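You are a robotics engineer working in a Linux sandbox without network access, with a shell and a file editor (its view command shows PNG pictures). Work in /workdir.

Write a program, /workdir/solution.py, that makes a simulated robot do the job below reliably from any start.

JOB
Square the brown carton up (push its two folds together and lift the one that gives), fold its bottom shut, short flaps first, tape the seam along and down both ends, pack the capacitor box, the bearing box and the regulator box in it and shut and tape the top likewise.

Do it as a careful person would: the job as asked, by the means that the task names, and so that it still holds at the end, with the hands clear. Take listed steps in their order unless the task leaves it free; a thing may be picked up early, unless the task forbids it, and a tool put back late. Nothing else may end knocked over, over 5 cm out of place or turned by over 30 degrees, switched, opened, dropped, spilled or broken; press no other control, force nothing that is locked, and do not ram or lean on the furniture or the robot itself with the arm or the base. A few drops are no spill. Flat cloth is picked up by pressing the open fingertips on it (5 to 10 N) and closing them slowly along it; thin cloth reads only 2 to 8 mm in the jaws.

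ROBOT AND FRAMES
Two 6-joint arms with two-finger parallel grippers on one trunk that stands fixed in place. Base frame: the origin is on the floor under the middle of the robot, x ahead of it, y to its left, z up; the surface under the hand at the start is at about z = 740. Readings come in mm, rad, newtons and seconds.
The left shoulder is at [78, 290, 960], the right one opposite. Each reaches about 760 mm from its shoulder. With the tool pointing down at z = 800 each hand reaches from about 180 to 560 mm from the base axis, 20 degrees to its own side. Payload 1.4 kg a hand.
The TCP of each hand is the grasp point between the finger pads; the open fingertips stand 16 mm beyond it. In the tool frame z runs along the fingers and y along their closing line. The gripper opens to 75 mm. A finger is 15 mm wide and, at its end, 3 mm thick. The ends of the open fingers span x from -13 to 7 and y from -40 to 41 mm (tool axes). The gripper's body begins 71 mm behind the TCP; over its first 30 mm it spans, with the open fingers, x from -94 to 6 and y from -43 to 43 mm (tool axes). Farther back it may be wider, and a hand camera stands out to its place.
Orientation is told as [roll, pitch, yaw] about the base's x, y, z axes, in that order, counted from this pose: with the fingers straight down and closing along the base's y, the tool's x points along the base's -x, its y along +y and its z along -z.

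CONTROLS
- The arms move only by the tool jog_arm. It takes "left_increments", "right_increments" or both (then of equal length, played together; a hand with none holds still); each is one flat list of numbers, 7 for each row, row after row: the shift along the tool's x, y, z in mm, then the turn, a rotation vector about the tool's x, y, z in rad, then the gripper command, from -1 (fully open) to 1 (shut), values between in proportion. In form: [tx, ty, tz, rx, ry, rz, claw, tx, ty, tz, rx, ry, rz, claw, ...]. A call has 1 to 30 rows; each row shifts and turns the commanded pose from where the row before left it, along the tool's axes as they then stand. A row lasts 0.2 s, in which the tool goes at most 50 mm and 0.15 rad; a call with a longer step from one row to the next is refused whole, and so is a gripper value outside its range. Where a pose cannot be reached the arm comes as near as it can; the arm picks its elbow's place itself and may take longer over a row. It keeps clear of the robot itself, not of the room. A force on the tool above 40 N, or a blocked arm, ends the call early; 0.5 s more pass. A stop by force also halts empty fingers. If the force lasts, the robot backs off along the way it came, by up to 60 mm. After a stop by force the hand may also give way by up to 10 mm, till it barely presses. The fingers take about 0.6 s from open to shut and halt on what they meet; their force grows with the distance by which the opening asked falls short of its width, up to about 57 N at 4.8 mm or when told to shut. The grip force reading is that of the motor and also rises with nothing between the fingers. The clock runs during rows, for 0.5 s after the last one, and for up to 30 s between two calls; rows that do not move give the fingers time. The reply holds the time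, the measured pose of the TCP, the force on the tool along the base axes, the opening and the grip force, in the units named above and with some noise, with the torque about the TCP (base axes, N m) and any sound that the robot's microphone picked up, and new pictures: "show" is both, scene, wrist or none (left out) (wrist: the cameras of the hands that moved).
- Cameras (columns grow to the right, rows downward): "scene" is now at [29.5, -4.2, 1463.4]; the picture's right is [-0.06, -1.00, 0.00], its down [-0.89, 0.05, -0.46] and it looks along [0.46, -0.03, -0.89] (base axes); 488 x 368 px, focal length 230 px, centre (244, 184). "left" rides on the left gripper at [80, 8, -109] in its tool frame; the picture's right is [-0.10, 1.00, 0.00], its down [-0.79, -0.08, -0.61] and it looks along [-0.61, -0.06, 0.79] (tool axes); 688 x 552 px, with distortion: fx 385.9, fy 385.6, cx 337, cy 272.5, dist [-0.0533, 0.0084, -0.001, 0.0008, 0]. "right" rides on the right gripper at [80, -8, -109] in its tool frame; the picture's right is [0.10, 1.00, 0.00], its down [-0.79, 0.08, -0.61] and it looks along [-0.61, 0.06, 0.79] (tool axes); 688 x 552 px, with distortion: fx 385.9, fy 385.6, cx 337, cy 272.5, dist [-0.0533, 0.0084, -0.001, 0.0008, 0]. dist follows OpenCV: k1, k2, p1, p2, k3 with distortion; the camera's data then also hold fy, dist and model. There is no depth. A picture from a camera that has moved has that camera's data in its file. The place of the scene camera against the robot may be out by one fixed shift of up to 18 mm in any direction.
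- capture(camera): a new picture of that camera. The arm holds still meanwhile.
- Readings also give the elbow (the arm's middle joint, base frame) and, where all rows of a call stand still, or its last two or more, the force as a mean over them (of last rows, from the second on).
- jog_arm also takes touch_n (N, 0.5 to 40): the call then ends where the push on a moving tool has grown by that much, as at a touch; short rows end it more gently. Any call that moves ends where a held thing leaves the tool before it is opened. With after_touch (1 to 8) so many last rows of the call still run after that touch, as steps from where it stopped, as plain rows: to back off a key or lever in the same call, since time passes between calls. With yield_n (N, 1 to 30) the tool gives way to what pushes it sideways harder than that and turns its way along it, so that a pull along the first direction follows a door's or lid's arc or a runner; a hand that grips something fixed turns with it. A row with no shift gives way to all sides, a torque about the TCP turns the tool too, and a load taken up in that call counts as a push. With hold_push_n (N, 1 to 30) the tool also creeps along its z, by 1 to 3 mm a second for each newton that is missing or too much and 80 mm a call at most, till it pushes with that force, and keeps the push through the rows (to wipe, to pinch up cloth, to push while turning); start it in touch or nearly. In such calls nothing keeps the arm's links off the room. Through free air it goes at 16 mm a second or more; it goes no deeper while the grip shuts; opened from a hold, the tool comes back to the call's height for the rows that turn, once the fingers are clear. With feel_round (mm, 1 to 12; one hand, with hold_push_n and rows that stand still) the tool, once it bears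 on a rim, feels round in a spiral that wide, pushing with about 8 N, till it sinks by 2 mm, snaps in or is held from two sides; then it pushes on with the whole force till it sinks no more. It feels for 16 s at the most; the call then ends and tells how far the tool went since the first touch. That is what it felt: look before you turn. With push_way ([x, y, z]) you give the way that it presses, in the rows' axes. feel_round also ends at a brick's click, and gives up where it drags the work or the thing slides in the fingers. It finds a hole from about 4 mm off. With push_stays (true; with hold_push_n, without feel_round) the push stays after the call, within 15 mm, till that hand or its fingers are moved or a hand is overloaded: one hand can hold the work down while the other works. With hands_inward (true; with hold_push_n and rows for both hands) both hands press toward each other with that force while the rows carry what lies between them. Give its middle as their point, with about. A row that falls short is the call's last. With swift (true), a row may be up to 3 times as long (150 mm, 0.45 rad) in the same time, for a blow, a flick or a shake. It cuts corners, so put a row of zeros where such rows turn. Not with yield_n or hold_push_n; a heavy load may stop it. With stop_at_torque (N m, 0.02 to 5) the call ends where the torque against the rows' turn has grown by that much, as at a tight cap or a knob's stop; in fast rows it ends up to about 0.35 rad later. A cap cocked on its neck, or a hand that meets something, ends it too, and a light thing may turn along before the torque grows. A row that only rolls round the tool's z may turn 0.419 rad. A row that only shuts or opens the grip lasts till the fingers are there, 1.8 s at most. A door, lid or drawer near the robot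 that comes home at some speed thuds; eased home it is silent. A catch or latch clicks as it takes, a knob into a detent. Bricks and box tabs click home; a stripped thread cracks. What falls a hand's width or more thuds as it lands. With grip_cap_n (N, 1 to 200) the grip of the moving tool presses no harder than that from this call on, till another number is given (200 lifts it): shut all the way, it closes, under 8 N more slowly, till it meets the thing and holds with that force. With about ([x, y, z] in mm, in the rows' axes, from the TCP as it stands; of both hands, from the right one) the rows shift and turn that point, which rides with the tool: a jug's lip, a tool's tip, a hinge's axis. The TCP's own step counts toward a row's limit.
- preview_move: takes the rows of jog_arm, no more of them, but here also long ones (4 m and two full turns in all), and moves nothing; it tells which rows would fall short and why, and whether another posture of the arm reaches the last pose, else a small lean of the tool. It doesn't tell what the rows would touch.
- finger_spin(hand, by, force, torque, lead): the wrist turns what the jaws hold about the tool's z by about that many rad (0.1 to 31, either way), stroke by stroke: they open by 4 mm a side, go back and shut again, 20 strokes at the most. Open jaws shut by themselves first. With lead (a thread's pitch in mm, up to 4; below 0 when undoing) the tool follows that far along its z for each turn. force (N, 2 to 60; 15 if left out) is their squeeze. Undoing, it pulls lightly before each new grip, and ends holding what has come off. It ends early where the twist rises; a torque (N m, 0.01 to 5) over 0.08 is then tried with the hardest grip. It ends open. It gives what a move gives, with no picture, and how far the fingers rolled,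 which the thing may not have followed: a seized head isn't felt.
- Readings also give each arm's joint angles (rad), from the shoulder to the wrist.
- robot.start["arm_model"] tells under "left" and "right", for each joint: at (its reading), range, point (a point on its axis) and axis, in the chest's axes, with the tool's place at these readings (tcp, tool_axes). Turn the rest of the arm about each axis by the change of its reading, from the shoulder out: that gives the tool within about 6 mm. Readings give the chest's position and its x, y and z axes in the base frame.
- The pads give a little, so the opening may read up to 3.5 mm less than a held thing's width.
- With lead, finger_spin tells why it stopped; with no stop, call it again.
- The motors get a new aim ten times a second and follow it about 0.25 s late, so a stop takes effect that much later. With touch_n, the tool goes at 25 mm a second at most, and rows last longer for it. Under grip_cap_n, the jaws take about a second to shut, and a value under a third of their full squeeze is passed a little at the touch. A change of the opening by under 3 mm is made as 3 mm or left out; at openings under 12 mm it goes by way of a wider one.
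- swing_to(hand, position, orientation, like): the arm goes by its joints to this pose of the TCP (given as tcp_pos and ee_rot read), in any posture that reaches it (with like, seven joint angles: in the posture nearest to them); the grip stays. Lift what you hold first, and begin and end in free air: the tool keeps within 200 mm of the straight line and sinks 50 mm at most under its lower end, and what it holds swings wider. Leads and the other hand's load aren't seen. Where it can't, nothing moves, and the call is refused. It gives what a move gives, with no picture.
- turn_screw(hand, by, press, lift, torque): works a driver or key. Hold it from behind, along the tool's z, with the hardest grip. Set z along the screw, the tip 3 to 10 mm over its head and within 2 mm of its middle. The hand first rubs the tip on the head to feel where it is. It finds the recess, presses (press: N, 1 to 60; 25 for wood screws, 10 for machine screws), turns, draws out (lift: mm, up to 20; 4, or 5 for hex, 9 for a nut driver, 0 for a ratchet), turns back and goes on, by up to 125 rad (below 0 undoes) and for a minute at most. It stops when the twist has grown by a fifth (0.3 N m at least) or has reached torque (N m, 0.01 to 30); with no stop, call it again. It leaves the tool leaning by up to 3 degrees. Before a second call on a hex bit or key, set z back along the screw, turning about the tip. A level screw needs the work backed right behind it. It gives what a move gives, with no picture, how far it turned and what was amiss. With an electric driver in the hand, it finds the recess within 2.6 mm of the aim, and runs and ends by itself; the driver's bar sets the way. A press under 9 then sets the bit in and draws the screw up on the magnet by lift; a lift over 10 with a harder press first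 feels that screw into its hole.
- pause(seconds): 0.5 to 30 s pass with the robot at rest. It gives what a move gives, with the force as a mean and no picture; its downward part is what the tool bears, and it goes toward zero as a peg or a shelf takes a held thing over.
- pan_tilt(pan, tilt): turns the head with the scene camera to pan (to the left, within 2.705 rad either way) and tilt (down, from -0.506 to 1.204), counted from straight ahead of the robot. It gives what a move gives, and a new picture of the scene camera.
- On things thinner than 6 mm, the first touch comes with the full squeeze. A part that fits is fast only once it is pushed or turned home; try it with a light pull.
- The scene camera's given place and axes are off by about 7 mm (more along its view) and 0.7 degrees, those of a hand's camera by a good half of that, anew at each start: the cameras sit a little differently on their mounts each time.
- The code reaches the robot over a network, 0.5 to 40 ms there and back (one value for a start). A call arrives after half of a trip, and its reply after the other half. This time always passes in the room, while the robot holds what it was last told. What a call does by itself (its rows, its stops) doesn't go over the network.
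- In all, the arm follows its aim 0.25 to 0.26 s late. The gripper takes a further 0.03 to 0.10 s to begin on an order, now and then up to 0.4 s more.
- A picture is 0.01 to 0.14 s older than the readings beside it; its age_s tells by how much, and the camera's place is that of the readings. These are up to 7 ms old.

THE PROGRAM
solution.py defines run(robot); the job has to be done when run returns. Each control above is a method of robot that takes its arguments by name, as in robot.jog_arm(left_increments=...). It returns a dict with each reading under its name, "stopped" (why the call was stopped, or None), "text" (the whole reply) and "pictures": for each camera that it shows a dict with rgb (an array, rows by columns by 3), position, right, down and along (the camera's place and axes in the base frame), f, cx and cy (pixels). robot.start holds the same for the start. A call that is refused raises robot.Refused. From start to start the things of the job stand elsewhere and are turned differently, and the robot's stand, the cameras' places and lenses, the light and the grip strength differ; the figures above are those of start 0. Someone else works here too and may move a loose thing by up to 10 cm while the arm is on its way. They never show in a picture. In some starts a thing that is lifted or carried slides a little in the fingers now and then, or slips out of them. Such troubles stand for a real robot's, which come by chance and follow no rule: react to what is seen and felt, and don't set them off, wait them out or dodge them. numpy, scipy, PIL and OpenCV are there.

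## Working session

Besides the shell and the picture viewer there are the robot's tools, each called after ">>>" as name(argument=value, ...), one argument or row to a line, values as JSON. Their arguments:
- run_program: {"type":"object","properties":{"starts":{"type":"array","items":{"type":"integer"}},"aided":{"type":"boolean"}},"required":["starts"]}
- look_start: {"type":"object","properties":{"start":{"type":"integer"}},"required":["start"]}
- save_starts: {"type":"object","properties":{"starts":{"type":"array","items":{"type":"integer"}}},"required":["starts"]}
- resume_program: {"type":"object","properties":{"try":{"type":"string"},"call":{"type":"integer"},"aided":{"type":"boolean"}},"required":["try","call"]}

Start 0 reads:
time: 0.0
left_tcp_pos: [299.3, 148.1, 1023.9]
left_ee_rot: [0.002, -0.004, -0.005]
left_ft_force: [0.4, -0.1, 0.3]
left_ft_torque: [0.03, 0.0, -0.01]
left_finger_gap: 75.0
left_finger_force: 0.0
left_joint angles: [0.494, 0.201, 0.0, 1.428, 1.51, 1.574, 0.49]
left_elbow: [124.1, 265.0, 1218.8]
right_tcp_pos: [308.0, -125.4, 952.1]
right_ee_rot: [-0.012, 0.005, 0.005]
right_ft_force: [-0.1, -0.2, 0.0]
right_ft_torque: [0.03, 0.0, -0.01]
right_finger_gap: 75.0
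right_finger_force: 0.1
right_joint angles: [0.543, 0.274, 0.0, 1.623, 1.255, 1.578, 0.538]
right_elbow: [137.9, -253.0, 1214.0]
chest position: [-0.1, 0.1, 959.9]
chest axes: [[1.0, -0.0002, 0.0], [0.0002, 1.0, 0.0], [0.0, 0.0, 1.0]]
head pan, tilt: [-0.056, 1.093]
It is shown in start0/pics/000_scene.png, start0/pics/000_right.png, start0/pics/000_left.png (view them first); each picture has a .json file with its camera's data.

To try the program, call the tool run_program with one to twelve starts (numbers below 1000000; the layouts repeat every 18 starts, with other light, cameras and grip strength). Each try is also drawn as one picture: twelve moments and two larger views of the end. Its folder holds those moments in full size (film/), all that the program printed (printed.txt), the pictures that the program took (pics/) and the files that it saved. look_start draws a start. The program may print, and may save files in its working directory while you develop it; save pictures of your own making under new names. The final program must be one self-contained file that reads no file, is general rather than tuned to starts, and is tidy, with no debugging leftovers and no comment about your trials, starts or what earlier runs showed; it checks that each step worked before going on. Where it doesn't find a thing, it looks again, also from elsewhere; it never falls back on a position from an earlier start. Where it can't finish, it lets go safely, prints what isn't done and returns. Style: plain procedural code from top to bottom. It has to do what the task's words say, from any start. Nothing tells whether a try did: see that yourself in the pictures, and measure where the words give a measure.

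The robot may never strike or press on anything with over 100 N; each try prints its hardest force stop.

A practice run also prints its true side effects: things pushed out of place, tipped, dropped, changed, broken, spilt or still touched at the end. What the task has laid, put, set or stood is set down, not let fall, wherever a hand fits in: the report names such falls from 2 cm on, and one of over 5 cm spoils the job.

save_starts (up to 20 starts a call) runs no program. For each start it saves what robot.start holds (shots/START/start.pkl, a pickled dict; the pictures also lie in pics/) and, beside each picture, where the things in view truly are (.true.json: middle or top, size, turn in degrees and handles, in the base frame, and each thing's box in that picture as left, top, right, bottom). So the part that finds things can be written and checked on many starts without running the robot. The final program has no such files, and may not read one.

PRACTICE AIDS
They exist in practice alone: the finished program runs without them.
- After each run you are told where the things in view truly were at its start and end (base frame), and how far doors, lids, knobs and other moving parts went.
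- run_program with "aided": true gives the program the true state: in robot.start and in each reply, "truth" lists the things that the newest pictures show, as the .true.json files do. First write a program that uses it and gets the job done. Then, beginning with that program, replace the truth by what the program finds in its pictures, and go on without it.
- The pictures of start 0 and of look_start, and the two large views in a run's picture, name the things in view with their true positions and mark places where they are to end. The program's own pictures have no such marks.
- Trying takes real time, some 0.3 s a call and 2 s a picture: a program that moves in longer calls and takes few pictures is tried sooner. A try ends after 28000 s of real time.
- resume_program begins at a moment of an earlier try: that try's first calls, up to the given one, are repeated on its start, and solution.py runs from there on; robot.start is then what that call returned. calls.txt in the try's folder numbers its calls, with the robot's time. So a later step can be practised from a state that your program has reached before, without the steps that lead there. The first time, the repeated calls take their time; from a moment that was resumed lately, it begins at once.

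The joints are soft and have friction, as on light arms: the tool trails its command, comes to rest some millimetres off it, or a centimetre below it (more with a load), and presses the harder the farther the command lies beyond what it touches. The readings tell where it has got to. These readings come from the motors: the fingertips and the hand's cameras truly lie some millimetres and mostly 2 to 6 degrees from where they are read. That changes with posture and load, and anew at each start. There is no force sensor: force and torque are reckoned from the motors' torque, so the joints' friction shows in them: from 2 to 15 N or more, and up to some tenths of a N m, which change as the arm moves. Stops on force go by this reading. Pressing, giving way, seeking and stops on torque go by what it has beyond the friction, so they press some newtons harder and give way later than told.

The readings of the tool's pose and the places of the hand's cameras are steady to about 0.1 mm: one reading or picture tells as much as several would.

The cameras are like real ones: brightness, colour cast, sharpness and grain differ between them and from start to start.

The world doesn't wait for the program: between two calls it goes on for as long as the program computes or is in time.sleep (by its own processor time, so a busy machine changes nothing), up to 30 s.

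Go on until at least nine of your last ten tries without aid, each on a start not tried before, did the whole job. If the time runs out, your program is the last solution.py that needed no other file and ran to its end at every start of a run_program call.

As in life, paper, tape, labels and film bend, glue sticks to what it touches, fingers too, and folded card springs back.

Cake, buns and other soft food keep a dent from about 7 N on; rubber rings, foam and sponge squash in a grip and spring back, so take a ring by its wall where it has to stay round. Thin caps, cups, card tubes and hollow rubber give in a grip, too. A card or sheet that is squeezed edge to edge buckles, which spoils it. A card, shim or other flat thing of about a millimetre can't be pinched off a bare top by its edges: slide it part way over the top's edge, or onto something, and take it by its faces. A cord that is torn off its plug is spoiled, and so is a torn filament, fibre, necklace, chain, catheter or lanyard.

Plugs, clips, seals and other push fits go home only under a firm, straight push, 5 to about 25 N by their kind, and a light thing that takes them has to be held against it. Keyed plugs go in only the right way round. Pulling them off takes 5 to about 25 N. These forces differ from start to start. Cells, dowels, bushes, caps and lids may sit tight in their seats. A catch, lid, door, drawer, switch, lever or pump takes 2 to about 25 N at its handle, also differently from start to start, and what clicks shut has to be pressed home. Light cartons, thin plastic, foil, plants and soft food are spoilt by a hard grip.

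```bash
cd /workdir; ls -laR . | head -50; cat start0/pics/*.json; nproc; free -g; python3 -V
```

```text
.:
total 16
drwxr-xr-x  4 agent agent 4096 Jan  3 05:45 .
drwxr-xr-x 22 root  root  4096 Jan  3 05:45 ..
drwxr-xr-x  2 agent agent 4096 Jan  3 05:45 pics
drwxr-xr-x  3 agent agent 4096 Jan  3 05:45 start0

./pics:
total 8
drwxr-xr-x 2 agent agent 4096 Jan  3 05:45 .
drwxr-xr-x 4 agent agent 4096 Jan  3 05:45 ..

./start0:
total 12
drwxr-xr-x 3 agent agent 4096 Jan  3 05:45 .
drwxr-xr-x 4 agent agent 4096 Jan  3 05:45 ..
drwxr-xr-x 2 agent agent 4096 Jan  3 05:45 pics

./start0/pics:
total 1204
drwxr-xr-x 2 agent agent   4096 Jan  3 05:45 .
drwxr-xr-x 3 agent agent   4096 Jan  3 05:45 ..
-rw-r--r-- 1 agent agent    274 Jan  1  1970 000_left.json
-rw-r--r-- 1 agent agent 516003 Jan  1  1970 000_left.png
-rw-r--r-- 1 agent agent    276 Jan  1  1970 000_right.json
-rw-r--r-- 1 agent agent 431371 Jan  1  1970 000_right.png
-rw-r--r-- 1 agent agent    194 Jan  1  1970 000_scene.json
-rw-r--r-- 1 agent agent 260826 Jan  1  1970 000_scene.png
{"position": [218.5, 156.3, 1132.0], "right": [0.1029, 0.9947, 0.0013], "down": [0.7845, -0.082, 0.6147], "along": [0.6116, -0.0622, -0.7888], "f": 385.9, "cx": 337.0, "cy": 272.5, "fy": 385.6, "dist": [-0.0533, 0.0084, -0.001, 0.0008, 0], "model": "radial", "age_s": 0.026}{"position": [228.3, -132.7, 1061.4], "right": [-0.1015, 0.9948, -0.0127], "down": [0.7901, 0.0883, 0.6066], "along": [0.6046, 0.0516, -0.7949], "f": 385.9, "cx": 337.0, "cy": 272.5, "fy": 385.6, "dist": [-0.0533, 0.0084, -0.001, 0.0008, 0], "model": "radial", "age_s": 0.016}{"position": [29.5, -4.2, 1463.4], "right": [-0.0554, -0.9985, 0.0], "down": [-0.8867, 0.0492, -0.4598], "along": [0.4591, -0.0255, -0.888], "f": 230.1, "cx": 244.0, "cy": 184.0, "age_s": 0.022}2
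               total        used        free      shared  buff/cache   available
Mem:               3           0           3           0           0           3
Swap:              0           0           0
Python 3.13.15
```

View /workdir/start0/pics/000_scene.png

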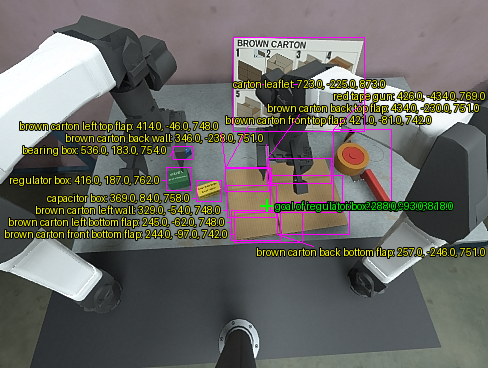

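View /workdir/start0/pics/000_right.png

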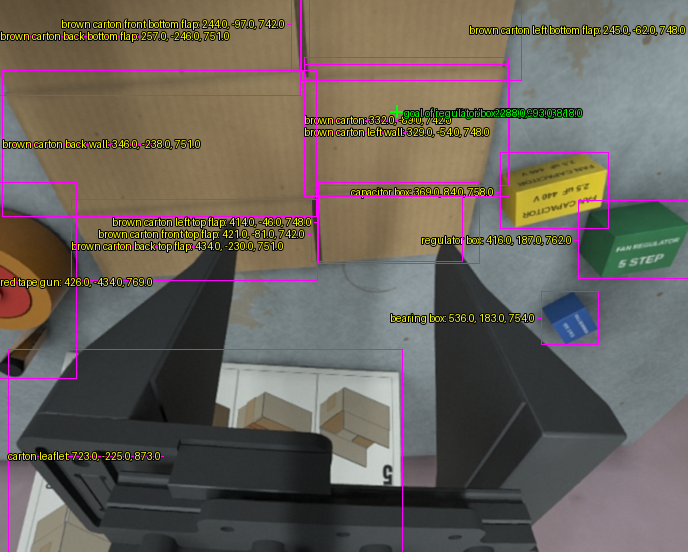

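View /workdir/start0/pics/000_left.png

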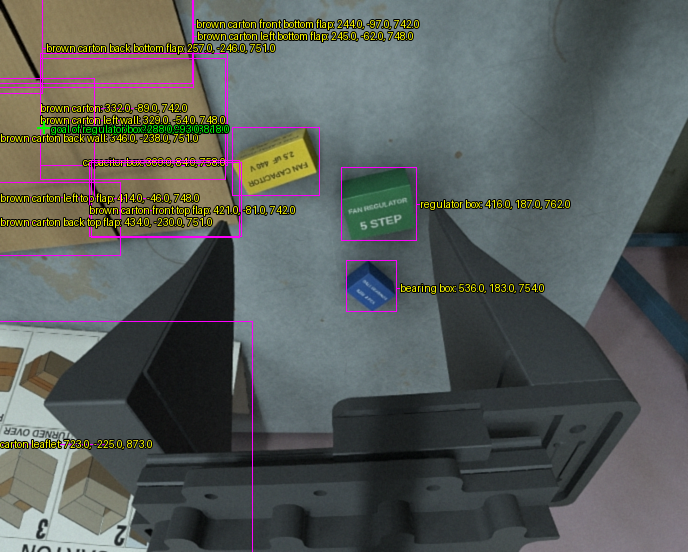

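>>> save_starts(
  starts=[0,1,2,3,4,5,6,7,8,9,10,11,12,13,14,15,16,17],
)

```text
shots/0: start.pkl, pics/000_scene.true.json, pics/000_right.true.json, pics/000_left.true.json
shots/1: start.pkl, pics/000_scene.true.json, pics/000_right.true.json, pics/000_left.true.json
shots/2: start.pkl, pics/000_scene.true.json, pics/000_right.true.json, pics/000_left.true.json
shots/3: start.pkl, pics/000_scene.true.json, pics/000_right.true.json, pics/000_left.true.json
shots/4: start.pkl, pics/000_scene.true.json, pics/000_right.true.json, pics/000_left.true.json
shots/5: start.pkl, pics/000_scene.true.json, pics/000_right.true.json, pics/000_left.true.json
shots/6: start.pkl, pics/000_scene.true.json, pics/000_right.true.json, pics/000_left.true.json
shots/7: start.pkl, pics/000_scene.true.json, pics/000_right.true.json, pics/000_left.true.json
shots/8: start.pkl, pics/000_scene.true.json, pics/000_right.true.json, pics/000_left.true.json
shots/9: start.pkl, pics/000_scene.true.json, pics/000_right.true.json, pics/000_left.true.json
shots/10: start.pkl, pics/000_scene.true.json, pics/000_right.true.json, pics/000_left.true.json
shots/11: start.pkl, pics/000_scene.true.json, pics/000_right.true.json, pics/000_left.true.json
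shots/12: start.pkl, pics/000_scene.true.json, pics/000_right.true.json, pics/000_left.true.json
shots/13: start.pkl, pics/000_scene.true.json, pics/000_right.true.json, pics/000_left.true.json
shots/14: start.pkl, pics/000_scene.true.json, pics/000_right.true.json, pics/000_left.true.json
shots/15: start.pkl, pics/000_scene.true.json, pics/000_right.true.json, pics/000_left.true.json
shots/16: start.pkl, pics/000_scene.true.json, pics/000_right.true.json, pics/000_left.true.json
shots/17: start.pkl, pics/000_scene.true.json, pics/000_right.true.json, pics/000_left.true.json
```

>>> look_start(
  start=1,
)

```text
time: 0.0
left_tcp_pos: [361.6, 161.4, 952.9]
left_ee_rot: [0.004, -0.005, 0.0]
left_ft_force: [0.2, -0.6, 0.5]
left_ft_torque: [0.0, 0.04, -0.02]
left_finger_gap: 74.9
left_finger_force: 0.1
left_joint angles: [0.384, 0.386, 0.0, 1.47, 1.283, 1.576, 0.386]
left_elbow: [170.8, 255.0, 1205.1]
right_tcp_pos: [290.3, -165.0, 979.5]
right_ee_rot: [0.009, -0.004, -0.002]
right_ft_force: [0.3, 0.3, 0.9]
right_ft_torque: [0.01, 0.0, 0.01]
right_finger_gap: 74.9
right_finger_force: 0.1
right_joint angles: [0.454, 0.12, 0.0, 1.698, 1.316, 1.566, 0.456]
right_elbow: [107.0, -277.0, 1222.0]
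chest position: [0.0, -0.3, 960.1]
chest axes: [[1.0, -0.0002, 0.0], [0.0002, 1.0, 0.0], [0.0, 0.0, 1.0]]
head pan, tilt: [0.094, 1.058]
pictures: runs/002_start1/pics/000_scene.png, runs/002_start1/pics/000_right.png, runs/002_start1/pics/000_left.png
```

```bash
cd /workdir; ls -R shots/0 runs; cat shots/0/pics/000_scene.true.json; python3 -c "
import pickle
d=pickle.load(open('shots/0/start.pkl','rb'))
for k,v in d.items():
    if k=='pictures':
        for c,p in v.items(): print(c,{a:(b if a!='rgb' else b.shape) for a,b in p.items()})
    else: print(k,v)
"; pip list 2>/dev/null
```

```text
runs:
002_start1

runs/002_start1:
pics

runs/002_start1/pics:
000_left.json
000_left.png
000_right.json
000_right.png
000_scene.json
000_scene.png

shots/0:
pics
start.pkl

shots/0/pics:
000_left.json
000_left.png
000_left.true.json
000_right.json
000_right.png
000_right.true.json
000_scene.json
000_scene.png
000_scene.true.json
{"time_s": 0.0, "things": [{"name": "brown carton", "centre": [332.0, -89.0, 742.0], "size": [220.0, 101.0, 4.0], "yaw": -85.0, "tilt": 0, "foot_top_z": [740.0, 743.0]}, {"name": "capacitor box", "centre": [369.0, 84.0, 758.0], "size": [75.0, 36.0, 36.0], "yaw": -72.0, "tilt": 0, "foot_top_z": [740.0, 776.0], "box": [196, 180, 221, 201]}, {"name": "brown carton inside", "top": [288.0, -93.0, 818.0], "size": [208.0, 138.0], "yaw": -85.0}, {"name": "bearing box", "centre": [536.0, 183.0, 754.0], "size": [50.0, 40.0, 28.0], "yaw": 44.0, "tilt": 0, "foot_top_z": [740.0, 768.0], "box": [173, 146, 192, 159]}, {"name": "regulator box", "centre": [416.0, 187.0, 762.0], "size": [70.0, 50.0, 45.0], "yaw": 102.0, "tilt": 0, "foot_top_z": [740.0, 785.0], "box": [166, 167, 191, 190]}, {"name": "brown carton left wall", "centre": [329.0, -54.0, 748.0], "moves": "turns",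 "axis": [-1.0, -0.09, 0.0], "pivot": [336.0, -129.0, 749.0], "now": 2.0, "shut_open": [90.0, 0.0], "box": [227, 185, 276, 217]}, {"name": "brown carton left bottom flap", "centre": [245.0, -62.0, 748.0], "handles": [[217.0, -88.0, 749.0]], "moves": "turns", "axis": [0.09, -1.0, 0.03], "pivot": [283.0, -58.0, 748.0], "now": 0.0, "shut_open": [90.0, 0.0], "box": [231, 210, 280, 240]}, {"name": "brown carton front bottom flap", "centre": [244.0, -97.0, 742.0], "handles": [[211.0, -64.0, 742.0]], "moves": "turns", "axis": [-0.09, 1.0, 0.0], "pivot": [282.0, -94.0, 742.0], "now": 0.0, "shut_open": [90.0, 0.0], "box": [234, 212, 302, 242]}, {"name": "brown carton back wall", "centre": [346.0, -238.0, 751.0], "moves": "turns", "axis": [-1.0, -0.09, 0.0], "pivot": [356.0, -348.0, 749.0], "now": 178.0, "shut_open": [90.0, 0.0], "box": [270, 175, 342, 212]}, {"name": "brown carton left top flap", "centre": [414.0, -46.0, 748.0], "handles": [[443.0, -44.0, 748.0]], "moves": "turns", "axis": [-0.09, 1.0, -0.03], "pivot": [376.0, -50.0, 748.0], "now": 0.0, "shut_open": [90.0, 0.0], "box": [225, 167, 269, 191]}, {"name": "brown carton back bottom flap", "centre": [257.0, -246.0, 751.0], "handles": [[231.0, -285.0, 751.0]], "moves": "turns", "axis": [0.09, -1.0, 0.0], "pivot": [296.0, -243.0, 751.0], "now": 0.0, "shut_open": [90.0, 0.0], "box": [277, 202, 349, 234]}, {"name": "brown carton front top flap", "centre": [421.0, -81.0, 742.0], "handles": [[451.0, -78.0, 742.0]], "moves": "turns", "axis": [0.09, -1.0, 0.0], "pivot": [383.0, -84.0, 742.0], "now": 0.0, "shut_open": [90.0, 0.0], "box": [225, 168, 271, 185]}, {"name": "brown carton back top flap", "centre": [434.0, -230.0, 751.0], "handles": [[464.0, -228.0, 751.0]], "moves": "turns", "axis": [-0.09, 1.0, 0.0], "pivot": [396.0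, -234.0, 751.0], "now": 0.0, "shut_open": [90.0, 0.0], "box": [267, 158, 331, 183]}, {"name": "red tape gun", "centre": [426.0, -434.0, 769.0], "size": [307.0, 125.0, 58.0], "yaw": 14.0, "tilt": 0, "foot_top_z": [740.0, 798.0], "handles": [[339.0, -473.0, 769.0]], "box": [333, 129, 391, 207]}, {"name": "carton leaflet", "centre": [723.0, -225.0, 873.0], "size": [420.0, 193.0, 265.0], "yaw": -96.0, "tilt": 0, "foot_top_z": [740.0, 1005.0], "box": [233, 37, 364, 131]}]}stopped None
text time: 0.0
left_tcp_pos: [299.3, 148.1, 1023.9]
left_ee_rot: [0.002, -0.004, -0.005]
left_ft_force: [0.4, -0.1, 0.3]
left_ft_torque: [0.03, 0.0, -0.01]
left_finger_gap: 75.0
left_finger_force: 0.0
left_joint angles: [0.494, 0.201, 0.0, 1.428, 1.51, 1.574, 0.49]
left_elbow: [124.1, 265.0, 1218.8]
right_tcp_pos: [308.0, -125.4, 952.1]
right_ee_rot: [-0.012, 0.005, 0.005]
right_ft_force: [-0.1, -0.2, 0.0]
right_ft_torque: [0.03, 0.0, -0.01]
right_finger_gap: 75.0
right_finger_force: 0.1
right_joint angles: [0.543, 0.274, 0.0, 1.623, 1.255, 1.578, 0.538]
right_elbow: [137.9, -253.0, 1214.0]
chest position: [-0.1, 0.1, 959.9]
chest axes: [[1.0, -0.0002, 0.0], [0.0002, 1.0, 0.0], [0.0, 0.0, 1.0]]
head pan, tilt: [-0.056, 1.093]
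time 0.0
left_tcp_pos [299.3, 148.1, 1023.9]
left_ee_rot [0.002, -0.004, -0.005]
left_ft_force [0.4, -0.1, 0.3]
left_ft_torque [0.03, 0.0, -0.01]
left_finger_gap 75.0
left_finger_force 0.0
left_joint angles [0.494, 0.201, 0.0, 1.428, 1.51, 1.574, 0.49]
left_elbow [124.1, 265.0, 1218.8]
right_tcp_pos [308.0, -125.4, 952.1]
right_ee_rot [-0.012, 0.005, 0.005]
right_ft_force [-0.1, -0.2, 0.0]
right_ft_torque [0.03, 0.0, -0.01]
right_finger_gap 75.0
right_finger_force 0.1
right_joint angles [0.543, 0.274, 0.0, 1.623, 1.255, 1.578, 0.538]
right_elbow [137.9, -253.0, 1214.0]
chest position [-0.1, 0.1, 959.9]
chest axes [[1.0, -0.0002, 0.0], [0.0002, 1.0, 0.0], [0.0, 0.0, 1.0]]
head pan, tilt [-0.056, 1.093]
scene {'position': array([  29.5,   -4.2, 1463.4]), 'right': array([-0.0554, -0.9985,  0.    ]), 'down': array([-0.8867,  0.0492, -0.4598]), 'along': array([ 0.4591, -0.0255, -0.888 ]), 'f': 230.1, 'cx': 244.0, 'cy': 184.0, 'age_s': 0.022, 'rgb': (368, 488, 3)}
right {'position': array([ 228.3, -132.7, 1061.4]), 'right': array([-0.1015,  0.9948, -0.0127]), 'down': array([0.7901, 0.0883, 0.6066]), 'along': array([ 0.6046,  0.0516, -0.7949]), 'f': 385.9, 'cx': 337.0, 'cy': 272.5, 'fy': 385.6, 'dist': array([-0.0533,  0.0084, -0.001 ,  0.0008,  0.    ]), 'model': 'radial', 'age_s': 0.016, 'rgb': (552, 688, 3)}
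left {'position': array([ 218.5,  156.3, 1132. ]), 'right': array([0.1029, 0.9947, 0.0013]), 'down': array([ 0.7845, -0.082 ,  0.6147]), 'along': array([ 0.6116, -0.0622, -0.7888]), 'f': 385.9, 'cx': 337.0, 'cy': 272.5, 'fy': 385.6, 'dist': array([-0.0533,  0.0084, -0.001 ,  0.0008,  0.    ]), 'model': 'radial', 'age_s': 0.026, 'rgb': (552, 688, 3)}
arm_model {'left': {'at': [0.49445, 0.20141, 0.0, 1.42785, 1.50988, 1.57481, 0.48991], 'range': [[-2.58309, 3.01942], [-1.53589, 2.05949], [0.0, 0.0], [0.03491, 3.05433], [-1.53589, 1.53589], [0.03491, 3.10669], [-2.05949, 2.05949]], 'point': [[60.0, 300.0, -40.9], [77.6, 290.5, 0.0], [77.6, 290.5, 0.0], [124.1, 265.4, 258.7], [342.4, 147.7, 304.3], [377.4, 128.9, 230.4], [342.8, 147.7, 195.0]], 'axis': [[0.0, 0.0, -1.0], [0.4745, 0.8802, 0.0], [0.0, 0.0, 0.0], [0.4745, 0.8802, 0.0], [0.4745, 0.8802, 0.0], [0.8802, -0.4745, 0.0026], [-0.0042, -0.0023, 1.0]], 'slides': [False, False, False, False, False, False, False], 'tcp': [299.3, 148.2, 63.8], 'tool_axes': [[-1.0, 0.0045, -0.0042], [0.0045, 1.0, 0.0023], [0.0042, 0.0023, -1.0]]}, 'right': {'at': [0.5435, 0.27471, 0.0, 1.62281, 1.25437, 1.57848, 0.53826], 'range': [[-2.58309, 3.01942], [-1.53589, 2.05949], [0.0, 0.0], [0.03491, 3.05433], [-1.53589, 1.53589], [0.03491, 3.10669], [-2.05949, 2.05949]], 'point': [[60.0, -300.0, -40.9], [77.1, -289.6, 0.0], [77.1, -289.6, 0.0], [138.4, -252.6, 254.1], [353.5, -122.6, 232.3], [386.6, -102.6, 157.9], [352.7, -123.5, 123.0]], 'axis': [[0.0, 0.0, 1.0], [-0.5171, 0.8559, 0.0], [0.0, 0.0, 0.0], [-0.5171, 0.8559, 0.0], [-0.5171, 0.8559, 0.0], [-0.8559, -0.5171, 0.0105], [-0.0049, -0.0121, -0.9999]], 'slides': [False, False, False, False, False, False, False], 'tcp': [308.0, -125.3, -7.8], 'tool_axes': [[-1.0, -0.0052, 0.005], [-0.0052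, 0.9999, -0.012], [-0.0049, -0.0121, -0.9999]]}}
```

View /workdir/runs/002_start1/pics/000_scene.png

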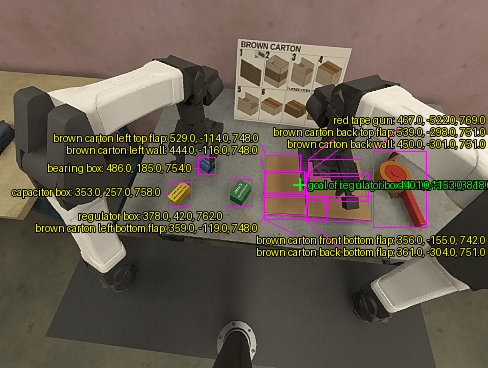

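```bash
cd /workdir; cat > tab.py <<'E'
import json,pickle
for s in range(18):
    T={}
    for c in ('scene','left','right'):
        for t in json.load(open(f'shots/{s}/pics/000_{c}.true.json'))['things']:
            T[t['name']]=t
    d=pickle.load(open(f'shots/{s}/start.pkl','rb'))
    print('---',s, d['chest position'], d['head pan, tilt'])
    for n,t in T.items():
        if 'flap' in n: continue
        print('  ',n,{k:v for k,v in t.items() if k not in('name','box','moves','shut_open','tilt')})
E
python3 tab.py
python3 -c "
from PIL import Image
W=Image.new('RGB',(488*3,368*3))
for k in range(2):
  for i in range(9):
    W.paste(Image.open(f'shots/{i+9*k}/pics/000_scene.png'),(488*(i%3),368*(i//3)))
  W.save(f'pics/all{k}.png')
"
```

```text
--- 0 [-0.1, 0.1, 959.9] [-0.056, 1.093]
   brown carton {'centre': [332.0, -89.0, 742.0], 'size': [220.0, 101.0, 4.0], 'yaw': -85.0, 'foot_top_z': [740.0, 743.0]}
   capacitor box {'centre': [369.0, 84.0, 758.0], 'size': [75.0, 36.0, 36.0], 'yaw': -72.0, 'foot_top_z': [740.0, 776.0]}
   brown carton inside {'top': [288.0, -93.0, 818.0], 'size': [208.0, 138.0], 'yaw': -85.0}
   bearing box {'centre': [536.0, 183.0, 754.0], 'size': [50.0, 40.0, 28.0], 'yaw': 44.0, 'foot_top_z': [740.0, 768.0]}
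   regulator box {'centre': [416.0, 187.0, 762.0], 'size': [70.0, 50.0, 45.0], 'yaw': 102.0, 'foot_top_z': [740.0, 785.0]}
   brown carton left wall {'centre': [329.0, -54.0, 748.0], 'axis': [-1.0, -0.09, 0.0], 'pivot': [336.0, -129.0, 749.0], 'now': 2.0}
   brown carton back wall {'centre': [346.0, -238.0, 751.0], 'axis': [-1.0, -0.09, 0.0], 'pivot': [356.0, -348.0, 749.0], 'now': 178.0}
   red tape gun {'centre': [426.0, -434.0, 769.0], 'size': [307.0, 125.0, 58.0], 'yaw': 14.0, 'foot_top_z': [740.0, 798.0], 'handles': [[339.0, -473.0, 769.0]]}
   carton leaflet {'centre': [723.0, -225.0, 873.0], 'size': [420.0, 193.0, 265.0], 'yaw': -96.0, 'foot_top_z': [740.0, 1005.0]}
--- 1 [0.0, -0.3, 960.1] [0.094, 1.058]
   brown carton {'centre': [445.0, -152.0, 742.0], 'size': [220.0, 101.0, 4.0], 'yaw': -88.0, 'foot_top_z': [740.0, 743.0]}
   capacitor box {'centre': [353.0, 257.0, 758.0], 'size': [75.0, 36.0, 36.0], 'yaw': 151.0, 'foot_top_z': [740.0, 776.0]}
   brown carton inside {'top': [401.0, -153.0, 818.0], 'size': [208.0, 138.0], 'yaw': -88.0}
   bearing box {'centre': [486.0, 185.0, 754.0], 'size': [50.0, 40.0, 28.0], 'yaw': -122.0, 'foot_top_z': [740.0, 768.0]}
   regulator box {'centre': [378.0, 42.0, 762.0], 'size': [70.0, 50.0, 45.0], 'yaw': 155.0, 'foot_top_z': [740.0, 785.0]}
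   brown carton left wall {'centre': [444.0, -116.0, 748.0], 'axis': [-1.0, -0.03, 0.0], 'pivot': [447.0, -191.0, 749.0], 'now': 2.0}
   brown carton back wall {'centre': [450.0, -301.0, 751.0], 'axis': [-1.0, -0.03, 0.0], 'pivot': [454.0, -411.0, 749.0], 'now': 178.0}
   red tape gun {'centre': [467.0, -522.0, 769.0], 'size': [307.0, 125.0, 58.0], 'yaw': 9.0, 'foot_top_z': [740.0, 798.0], 'handles': [[377.0, -553.0, 769.0]]}
--- 2 [-0.0, 0.1, 959.9] [-0.443, 1.112]
   brown carton {'centre': [472.0, -201.0, 742.0], 'size': [220.0, 101.0, 4.0], 'yaw': -88.0, 'foot_top_z': [740.0, 743.0]}
   capacitor box {'centre': [511.0, -22.0, 758.0], 'size': [75.0, 36.0, 36.0], 'yaw': 82.0, 'foot_top_z': [740.0, 776.0]}
   brown carton inside {'top': [428.0, -202.0, 818.0], 'size': [208.0, 138.0], 'yaw': -88.0}
   bearing box {'centre': [266.0, 55.0, 754.0], 'size': [50.0, 40.0, 28.0], 'yaw': 83.0, 'foot_top_z': [740.0, 768.0]}
   regulator box {'centre': [365.0, -45.0, 762.0], 'size': [70.0, 50.0, 45.0], 'yaw': -175.0, 'foot_top_z': [740.0, 785.0]}
   brown carton left wall {'centre': [471.0, -166.0, 748.0], 'axis': [-1.0, -0.03, 0.0], 'pivot': [473.0, -241.0, 749.0], 'now': 2.0}
   brown carton back wall {'centre': [476.0, -351.0, 751.0], 'axis': [-1.0, -0.03, 0.0], 'pivot': [479.0, -461.0, 749.0], 'now': 178.0}
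--- 3 [0.0, -0.0, 960.1] [0.021, 1.079]
   capacitor box {'centre': [516.0, -5.0, 758.0], 'size': [75.0, 36.0, 36.0], 'yaw': 11.0, 'foot_top_z': [740.0, 776.0]}
   brown carton inside {'top': [482.0, -195.0, 818.0], 'size': [208.0, 138.0], 'yaw': -103.0}
   bearing box {'centre': [303.0, -87.0, 754.0], 'size': [50.0, 40.0, 28.0], 'yaw': 14.0, 'foot_top_z': [740.0, 768.0]}
   regulator box {'centre': [454.0, 195.0, 762.0], 'size': [70.0, 50.0, 45.0], 'yaw': -26.0, 'foot_top_z': [740.0, 785.0]}
   brown carton back wall {'centre': [491.0, -351.0, 751.0], 'axis': [-0.97, 0.23, 0.0], 'pivot': [466.0, -459.0, 749.0], 'now': 178.0}
   brown carton left wall {'centre': [533.0, -171.0, 748.0], 'axis': [-0.97, 0.23, 0.0], 'pivot': [516.0, -244.0, 749.0], 'now': 2.0}
--- 4 [0.1, -0.2, 960.1] [-0.038, 1.129]
   brown carton {'centre': [440.0, -175.0, 742.0], 'size': [220.0, 101.0, 4.0], 'yaw': -90.0, 'foot_top_z': [740.0, 743.0]}
   capacitor box {'centre': [302.0, -25.0, 758.0], 'size': [75.0, 36.0, 36.0], 'yaw': -4.0, 'foot_top_z': [740.0, 776.0]}
   brown carton inside {'top': [395.0, -175.0, 818.0], 'size': [208.0, 138.0], 'yaw': -90.0}
   bearing box {'centre': [430.0, 42.0, 754.0], 'size': [50.0, 40.0, 28.0], 'yaw': 141.0, 'foot_top_z': [740.0, 768.0]}
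   regulator box {'centre': [361.0, 126.0, 762.0], 'size': [70.0, 50.0, 45.0], 'yaw': -96.0, 'foot_top_z': [740.0, 785.0]}
   brown carton left wall {'centre': [440.0, -140.0, 748.0], 'axis': [-1.0, 0.0, 0.0], 'pivot': [440.0, -215.0, 749.0], 'now': 2.0}
   brown carton back wall {'centre': [440.0, -325.0, 751.0], 'axis': [-1.0, 0.0, 0.0], 'pivot': [440.0, -435.0, 749.0], 'now': 178.0}
--- 5 [-0.0, -0.0, 959.9] [0.209, 1.061]
   brown carton {'centre': [459.0, -12.0, 742.0], 'size': [220.0, 101.0, 4.0], 'yaw': -102.0, 'foot_top_z': [740.0, 743.0]}
   capacitor box {'centre': [323.0, 314.0, 758.0], 'size': [75.0, 36.0, 36.0], 'yaw': -18.0, 'foot_top_z': [740.0, 776.0]}
   brown carton inside {'top': [415.0, -3.0, 818.0], 'size': [208.0, 138.0], 'yaw': -102.0}
   bearing box {'centre': [310.0, 151.0, 754.0], 'size': [50.0, 40.0, 28.0], 'yaw': 96.0, 'foot_top_z': [740.0, 768.0]}
   regulator box {'centre': [514.0, 247.0, 762.0], 'size': [70.0, 50.0, 45.0], 'yaw': 131.0, 'foot_top_z': [740.0, 785.0]}
   brown carton back wall {'centre': [429.0, -159.0, 751.0], 'axis': [-0.98, 0.2, 0.0], 'pivot': [407.0, -267.0, 749.0], 'now': 178.0}
   brown carton left wall {'centre': [466.0, 22.0, 748.0], 'axis': [-0.98, 0.2, 0.0], 'pivot': [451.0, -51.0, 749.0], 'now': 2.0}
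--- 6 [-0.1, 0.0, 960.1] [0.113, 1.019]
   brown carton {'centre': [375.0, -150.0, 742.0], 'size': [220.0, 101.0, 4.0], 'yaw': -81.0, 'foot_top_z': [740.0, 743.0]}
   capacitor box {'centre': [348.0, 160.0, 758.0], 'size': [75.0, 36.0, 36.0], 'yaw': -73.0, 'foot_top_z': [740.0, 776.0]}
   brown carton inside {'top': [331.0, -157.0, 818.0], 'size': [208.0, 138.0], 'yaw': -81.0}
   bearing box {'centre': [414.0, 45.0, 754.0], 'size': [50.0, 40.0, 28.0], 'yaw': 22.0, 'foot_top_z': [740.0, 768.0]}
   regulator box {'centre': [502.0, 148.0, 762.0], 'size': [70.0, 50.0, 45.0], 'yaw': 177.0, 'foot_top_z': [740.0, 785.0]}
   brown carton left wall {'centre': [369.0, -115.0, 748.0], 'axis': [-0.99, -0.16, 0.0], 'pivot': [381.0, -189.0, 749.0], 'now': 2.0}
   brown carton back wall {'centre': [399.0, -298.0, 751.0], 'axis': [-0.99, -0.16, 0.0], 'pivot': [417.0, -406.0, 749.0], 'now': 178.0}
--- 7 [0.0, -0.1, 960.1] [-0.332, 1.08]
   brown carton {'centre': [340.0, -215.0, 742.0], 'size': [220.0, 101.0, 4.0], 'yaw': -99.0, 'foot_top_z': [740.0, 743.0]}
   capacitor box {'centre': [398.0, 137.0, 758.0], 'size': [75.0, 36.0, 36.0], 'yaw': -139.0, 'foot_top_z': [740.0, 776.0]}
   brown carton inside {'top': [296.0, -208.0, 818.0], 'size': [208.0, 138.0], 'yaw': -99.0}
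   bearing box {'centre': [274.0, 27.0, 754.0], 'size': [50.0, 40.0, 28.0], 'yaw': -76.0, 'foot_top_z': [740.0, 768.0]}
   regulator box {'centre': [506.0, 126.0, 762.0], 'size': [70.0, 50.0, 45.0], 'yaw': 81.0, 'foot_top_z': [740.0, 785.0]}
   brown carton left wall {'centre': [346.0, -180.0, 748.0], 'axis': [-0.99, 0.16, 0.0], 'pivot': [334.0, -254.0, 749.0], 'now': 2.0}
   brown carton back wall {'centre': [316.0, -363.0, 751.0], 'axis': [-0.99, 0.16, 0.0], 'pivot': [298.0, -471.0, 749.0], 'now': 178.0}
   carton leaflet {'centre': [719.0, -250.0, 873.0], 'size': [420.0, 193.0, 265.0], 'yaw': -90.0, 'foot_top_z': [740.0, 1005.0]}
   red tape gun {'centre': [354.0, -616.0, 769.0], 'size': [307.0, 125.0, 58.0], 'yaw': 10.0, 'foot_top_z': [740.0, 798.0], 'handles': [[265.0, -649.0, 769.0]]}
--- 8 [-0.1, 0.0, 959.9] [-0.264, 0.873]
   brown carton {'centre': [539.0, -193.0, 742.0], 'size': [220.0, 101.0, 4.0], 'yaw': -103.0, 'foot_top_z': [740.0, 743.0]}
   capacitor box {'centre': [351.0, -29.0, 758.0], 'size': [75.0, 36.0, 36.0], 'yaw': 142.0, 'foot_top_z': [740.0, 776.0]}
   brown carton inside {'top': [496.0, -183.0, 818.0], 'size': [208.0, 138.0], 'yaw': -103.0}
   bearing box {'centre': [372.0, 69.0, 754.0], 'size': [50.0, 40.0, 28.0], 'yaw': 58.0, 'foot_top_z': [740.0, 768.0]}
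   regulator box {'centre': [543.0, 102.0, 762.0], 'size': [70.0, 50.0, 45.0], 'yaw': -100.0, 'foot_top_z': [740.0, 785.0]}
   brown carton back wall {'centre': [505.0, -339.0, 751.0], 'axis': [-0.97, 0.23, 0.0], 'pivot': [479.0, -446.0, 749.0], 'now': 178.0}
   brown carton left wall {'centre': [547.0, -159.0, 748.0], 'axis': [-0.97, 0.23, 0.0], 'pivot': [530.0, -232.0, 749.0], 'now': 2.0}
--- 9 [0.1, 0.0, 959.9] [-0.281, 1.093]
   brown carton {'centre': [476.0, -199.0, 742.0], 'size': [220.0, 101.0, 4.0], 'yaw': -76.0, 'foot_top_z': [740.0, 743.0]}
   capacitor box {'centre': [268.0, -6.0, 758.0], 'size': [75.0, 36.0, 36.0], 'yaw': -163.0, 'foot_top_z': [740.0, 776.0]}
   brown carton inside {'top': [433.0, -210.0, 818.0], 'size': [208.0, 138.0], 'yaw': -76.0}
   bearing box {'centre': [277.0, -84.0, 754.0], 'size': [50.0, 40.0, 28.0], 'yaw': -130.0, 'foot_top_z': [740.0, 768.0]}
   regulator box {'centre': [531.0, 12.0, 762.0], 'size': [70.0, 50.0, 45.0], 'yaw': -88.0, 'foot_top_z': [740.0, 785.0]}
   brown carton left wall {'centre': [467.0, -165.0, 748.0], 'axis': [-0.97, -0.25, 0.0], 'pivot': [486.0, -237.0, 749.0], 'now': 2.0}
   brown carton back wall {'centre': [514.0, -344.0, 751.0], 'axis': [-0.97, -0.25, 0.0], 'pivot': [541.0, -450.0, 749.0], 'now': 178.0}
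   red tape gun {'centre': [365.0, -667.0, 769.0], 'size': [307.0, 125.0, 58.0], 'yaw': 16.0, 'foot_top_z': [740.0, 798.0], 'handles': [[280.0, -709.0, 769.0]]}
--- 10 [0.0, -0.0, 959.9] [-0.063, 1.134]
   brown carton {'centre': [290.0, -125.0, 742.0], 'size': [220.0, 101.0, 4.0], 'yaw': -90.0, 'foot_top_z': [740.0, 743.0]}
   capacitor box {'centre': [424.0, 26.0, 758.0], 'size': [75.0, 36.0, 36.0], 'yaw': -12.0, 'foot_top_z': [740.0, 776.0]}
   brown carton inside {'top': [245.0, -125.0, 818.0], 'size': [208.0, 138.0], 'yaw': -90.0}
   bearing box {'centre': [283.0, 155.0, 754.0], 'size': [50.0, 40.0, 28.0], 'yaw': -90.0, 'foot_top_z': [740.0, 768.0]}
   regulator box {'centre': [427.0, 170.0, 762.0], 'size': [70.0, 50.0, 45.0], 'yaw': -36.0, 'foot_top_z': [740.0, 785.0]}
   brown carton back wall {'centre': [290.0, -275.0, 751.0], 'axis': [-1.0, 0.0, 0.0], 'pivot': [290.0, -385.0, 749.0], 'now': 178.0}
   brown carton left wall {'centre': [290.0, -90.0, 748.0], 'axis': [-1.0, 0.0, 0.0], 'pivot': [290.0, -165.0, 749.0], 'now': 2.0}
   carton leaflet {'centre': [669.0, -200.0, 873.0], 'size': [420.0, 193.0, 265.0], 'yaw': -90.0, 'foot_top_z': [740.0, 1005.0]}
   red tape gun {'centre': [304.0, -566.0, 769.0], 'size': [307.0, 125.0, 58.0], 'yaw': 10.0, 'foot_top_z': [740.0, 798.0], 'handles': [[215.0, -599.0, 769.0]]}
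--- 11 [0.1, -0.1, 960.1] [-0.065, 1.201]
   brown carton {'centre': [340.0, -143.0, 742.0], 'size': [220.0, 101.0, 4.0], 'yaw': -88.0, 'foot_top_z': [740.0, 743.0]}
   capacitor box {'centre': [232.0, 101.0, 758.0], 'size': [75.0, 36.0, 36.0], 'yaw': -39.0, 'foot_top_z': [740.0, 776.0]}
   brown carton inside {'top': [296.0, -145.0, 818.0], 'size': [208.0, 138.0], 'yaw': -88.0}
   bearing box {'centre': [504.0, 117.0, 754.0], 'size': [50.0, 40.0, 28.0], 'yaw': 130.0, 'foot_top_z': [740.0, 768.0]}
   regulator box {'centre': [437.0, 233.0, 762.0], 'size': [70.0, 50.0, 45.0], 'yaw': -48.0, 'foot_top_z': [740.0, 785.0]}
   brown carton left wall {'centre': [339.0, -108.0, 748.0], 'axis': [-1.0, -0.04, 0.0], 'pivot': [342.0, -183.0, 749.0], 'now': 2.0}
   brown carton back wall {'centre': [346.0, -293.0, 751.0], 'axis': [-1.0, -0.04, 0.0], 'pivot': [351.0, -403.0, 749.0], 'now': 178.0}
   red tape gun {'centre': [367.0, -548.0, 769.0], 'size': [307.0, 125.0, 58.0], 'yaw': 3.0, 'foot_top_z': [740.0, 798.0], 'handles': [[274.0, -570.0, 769.0]]}
--- 12 [0.0, 0.1, 959.8] [-0.105, 0.918]
   brown carton {'centre': [437.0, -228.0, 742.0], 'size': [220.0, 101.0, 4.0], 'yaw': -83.0, 'foot_top_z': [740.0, 743.0]}
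   capacitor box {'centre': [405.0, -35.0, 758.0], 'size': [75.0, 36.0, 36.0], 'yaw': -55.0, 'foot_top_z': [740.0, 776.0]}
   brown carton inside {'top': [393.0, -233.0, 818.0], 'size': [208.0, 138.0], 'yaw': -83.0}
   bearing box {'centre': [550.0, -30.0, 754.0], 'size': [50.0, 40.0, 28.0], 'yaw': -40.0, 'foot_top_z': [740.0, 768.0]}
   regulator box {'centre': [605.0, 68.0, 762.0], 'size': [70.0, 50.0, 45.0], 'yaw': -153.0, 'foot_top_z': [740.0, 785.0]}
   brown carton left wall {'centre': [433.0, -193.0, 748.0], 'axis': [-0.99, -0.12, 0.0], 'pivot': [442.0, -268.0, 749.0], 'now': 2.0}
   brown carton back wall {'centre': [455.0, -377.0, 751.0], 'axis': [-0.99, -0.12, 0.0], 'pivot': [468.0, -486.0, 749.0], 'now': 178.0}
--- 13 [0.1, -0.0, 959.9] [-0.113, 1.122]
   brown carton {'centre': [468.0, -87.0, 742.0], 'size': [220.0, 101.0, 4.0], 'yaw': -102.0, 'foot_top_z': [740.0, 743.0]}
   capacitor box {'centre': [257.0, 167.0, 758.0], 'size': [75.0, 36.0, 36.0], 'yaw': -68.0, 'foot_top_z': [740.0, 776.0]}
   brown carton inside {'top': [425.0, -78.0, 818.0], 'size': [208.0, 138.0], 'yaw': -102.0}
   bearing box {'centre': [605.0, 115.0, 754.0], 'size': [50.0, 40.0, 28.0], 'yaw': -73.0, 'foot_top_z': [740.0, 768.0]}
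   regulator box {'centre': [409.0, 190.0, 762.0], 'size': [70.0, 50.0, 45.0], 'yaw': 120.0, 'foot_top_z': [740.0, 785.0]}
   brown carton back wall {'centre': [437.0, -234.0, 751.0], 'axis': [-0.98, 0.21, 0.0], 'pivot': [414.0, -341.0, 749.0], 'now': 178.0}
   brown carton left wall {'centre': [475.0, -53.0, 748.0], 'axis': [-0.98, 0.21, 0.0], 'pivot': [460.0, -126.0, 749.0], 'now': 2.0}
--- 14 [0.1, 0.1, 959.8] [-0.105, 1.068]
   brown carton {'centre': [417.0, -188.0, 742.0], 'size': [220.0, 101.0, 4.0], 'yaw': -61.0, 'foot_top_z': [740.0, 743.0]}
   capacitor box {'centre': [414.0, 105.0, 758.0], 'size': [75.0, 36.0, 36.0], 'yaw': -90.0, 'foot_top_z': [740.0, 776.0]}
   brown carton inside {'top': [378.0, -210.0, 818.0], 'size': [208.0, 138.0], 'yaw': -61.0}
   bearing box {'centre': [513.0, 166.0, 754.0], 'size': [50.0, 40.0, 28.0], 'yaw': 126.0, 'foot_top_z': [740.0, 768.0]}
   regulator box {'centre': [618.0, -21.0, 762.0], 'size': [70.0, 50.0, 45.0], 'yaw': -139.0, 'foot_top_z': [740.0, 785.0]}
   brown carton left wall {'centre': [400.0, -158.0, 748.0], 'axis': [-0.88, -0.48, 0.0], 'pivot': [436.0, -223.0, 749.0], 'now': 2.0}
   brown carton back wall {'centre': [489.0, -319.0, 751.0], 'axis': [-0.88, -0.48, 0.0], 'pivot': [543.0, -416.0, 749.0], 'now': 178.0}
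   red tape gun {'centre': [466.0, -621.0, 769.0], 'size': [307.0, 125.0, 58.0], 'yaw': 2.0, 'foot_top_z': [740.0, 798.0], 'handles': [[373.0, -641.0, 769.0]]}
--- 15 [-0.1, 0.1, 960.0] [0.126, 1.04]
   brown carton {'centre': [350.0, 5.0, 742.0], 'size': [220.0, 101.0, 4.0], 'yaw': -85.0, 'foot_top_z': [740.0, 743.0]}
   capacitor box {'centre': [532.0, 264.0, 758.0], 'size': [75.0, 36.0, 36.0], 'yaw': 0.0, 'foot_top_z': [740.0, 776.0]}
   brown carton inside {'top': [306.0, 2.0, 818.0], 'size': [208.0, 138.0], 'yaw': -85.0}
   bearing box {'centre': [614.0, 100.0, 754.0], 'size': [50.0, 40.0, 28.0], 'yaw': 90.0, 'foot_top_z': [740.0, 768.0]}
   regulator box {'centre': [438.0, 223.0, 762.0], 'size': [70.0, 50.0, 45.0], 'yaw': 109.0, 'foot_top_z': [740.0, 785.0]}
   brown carton back wall {'centre': [362.0, -144.0, 751.0], 'axis': [-1.0, -0.08, 0.0], 'pivot': [371.0, -254.0, 749.0], 'now': 178.0}
   brown carton left wall {'centre': [348.0, 40.0, 748.0], 'axis': [-1.0, -0.08, 0.0], 'pivot': [354.0, -35.0, 749.0], 'now': 2.0}
--- 16 [0.1, -0.0, 959.9] [-0.241, 0.963]
   brown carton {'centre': [375.0, -67.0, 742.0], 'size': [220.0, 101.0, 4.0], 'yaw': -87.0, 'foot_top_z': [740.0, 743.0]}
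   capacitor box {'centre': [365.0, 196.0, 758.0], 'size': [75.0, 36.0, 36.0], 'yaw': -130.0, 'foot_top_z': [740.0, 776.0]}
   brown carton inside {'top': [330.0, -69.0, 818.0], 'size': [208.0, 138.0], 'yaw': -87.0}
   bearing box {'centre': [471.0, 190.0, 754.0], 'size': [50.0, 40.0, 28.0], 'yaw': 100.0, 'foot_top_z': [740.0, 768.0]}
   regulator box {'centre': [423.0, 92.0, 762.0], 'size': [70.0, 50.0, 45.0], 'yaw': 172.0, 'foot_top_z': [740.0, 785.0]}
   brown carton left wall {'centre': [373.0, -32.0, 748.0], 'axis': [-1.0, -0.05, 0.0], 'pivot': [377.0, -107.0, 749.0], 'now': 2.0}
   brown carton back wall {'centre': [382.0, -217.0, 751.0], 'axis': [-1.0, -0.05, 0.0], 'pivot': [387.0, -327.0, 749.0], 'now': 178.0}
   red tape gun {'centre': [374.0, -470.0, 769.0], 'size': [307.0, 125.0, 58.0], 'yaw': 10.0, 'foot_top_z': [740.0, 798.0], 'handles': [[285.0, -503.0, 769.0]]}
--- 17 [0.0, 0.1, 960.0] [-0.007, 1.114]
   brown carton {'centre': [290.0, -25.0, 742.0], 'size': [220.0, 101.0, 4.0], 'yaw': -90.0, 'foot_top_z': [740.0, 743.0]}
   capacitor box {'centre': [392.0, 158.0, 758.0], 'size': [75.0, 36.0, 36.0], 'yaw': -68.0, 'foot_top_z': [740.0, 776.0]}
   brown carton inside {'top': [245.0, -25.0, 818.0], 'size': [208.0, 138.0], 'yaw': -90.0}
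   bearing box {'centre': [414.0, 297.0, 754.0], 'size': [50.0, 40.0, 28.0], 'yaw': 44.0, 'foot_top_z': [740.0, 768.0]}
   regulator box {'centre': [501.0, 176.0, 762.0], 'size': [70.0, 50.0, 45.0], 'yaw': 169.0, 'foot_top_z': [740.0, 785.0]}
   brown carton left wall {'centre': [290.0, 10.0, 748.0], 'axis': [-1.0, 0.0, 0.0], 'pivot': [290.0, -65.0, 749.0], 'now': 2.0}
   brown carton back wall {'centre': [290.0, -175.0, 751.0], 'axis': [-1.0, 0.0, 0.0], 'pivot': [290.0, -285.0, 749.0], 'now': 178.0}
   carton leaflet {'centre': [669.0, -100.0, 873.0], 'size': [420.0, 193.0, 265.0], 'yaw': -90.0, 'foot_top_z': [740.0, 1005.0]}
   red tape gun {'centre': [304.0, -466.0, 769.0], 'size': [307.0, 125.0, 58.0], 'yaw': 10.0, 'foot_top_z': [740.0, 798.0], 'handles': [[215.0, -499.0, 769.0]]}
```

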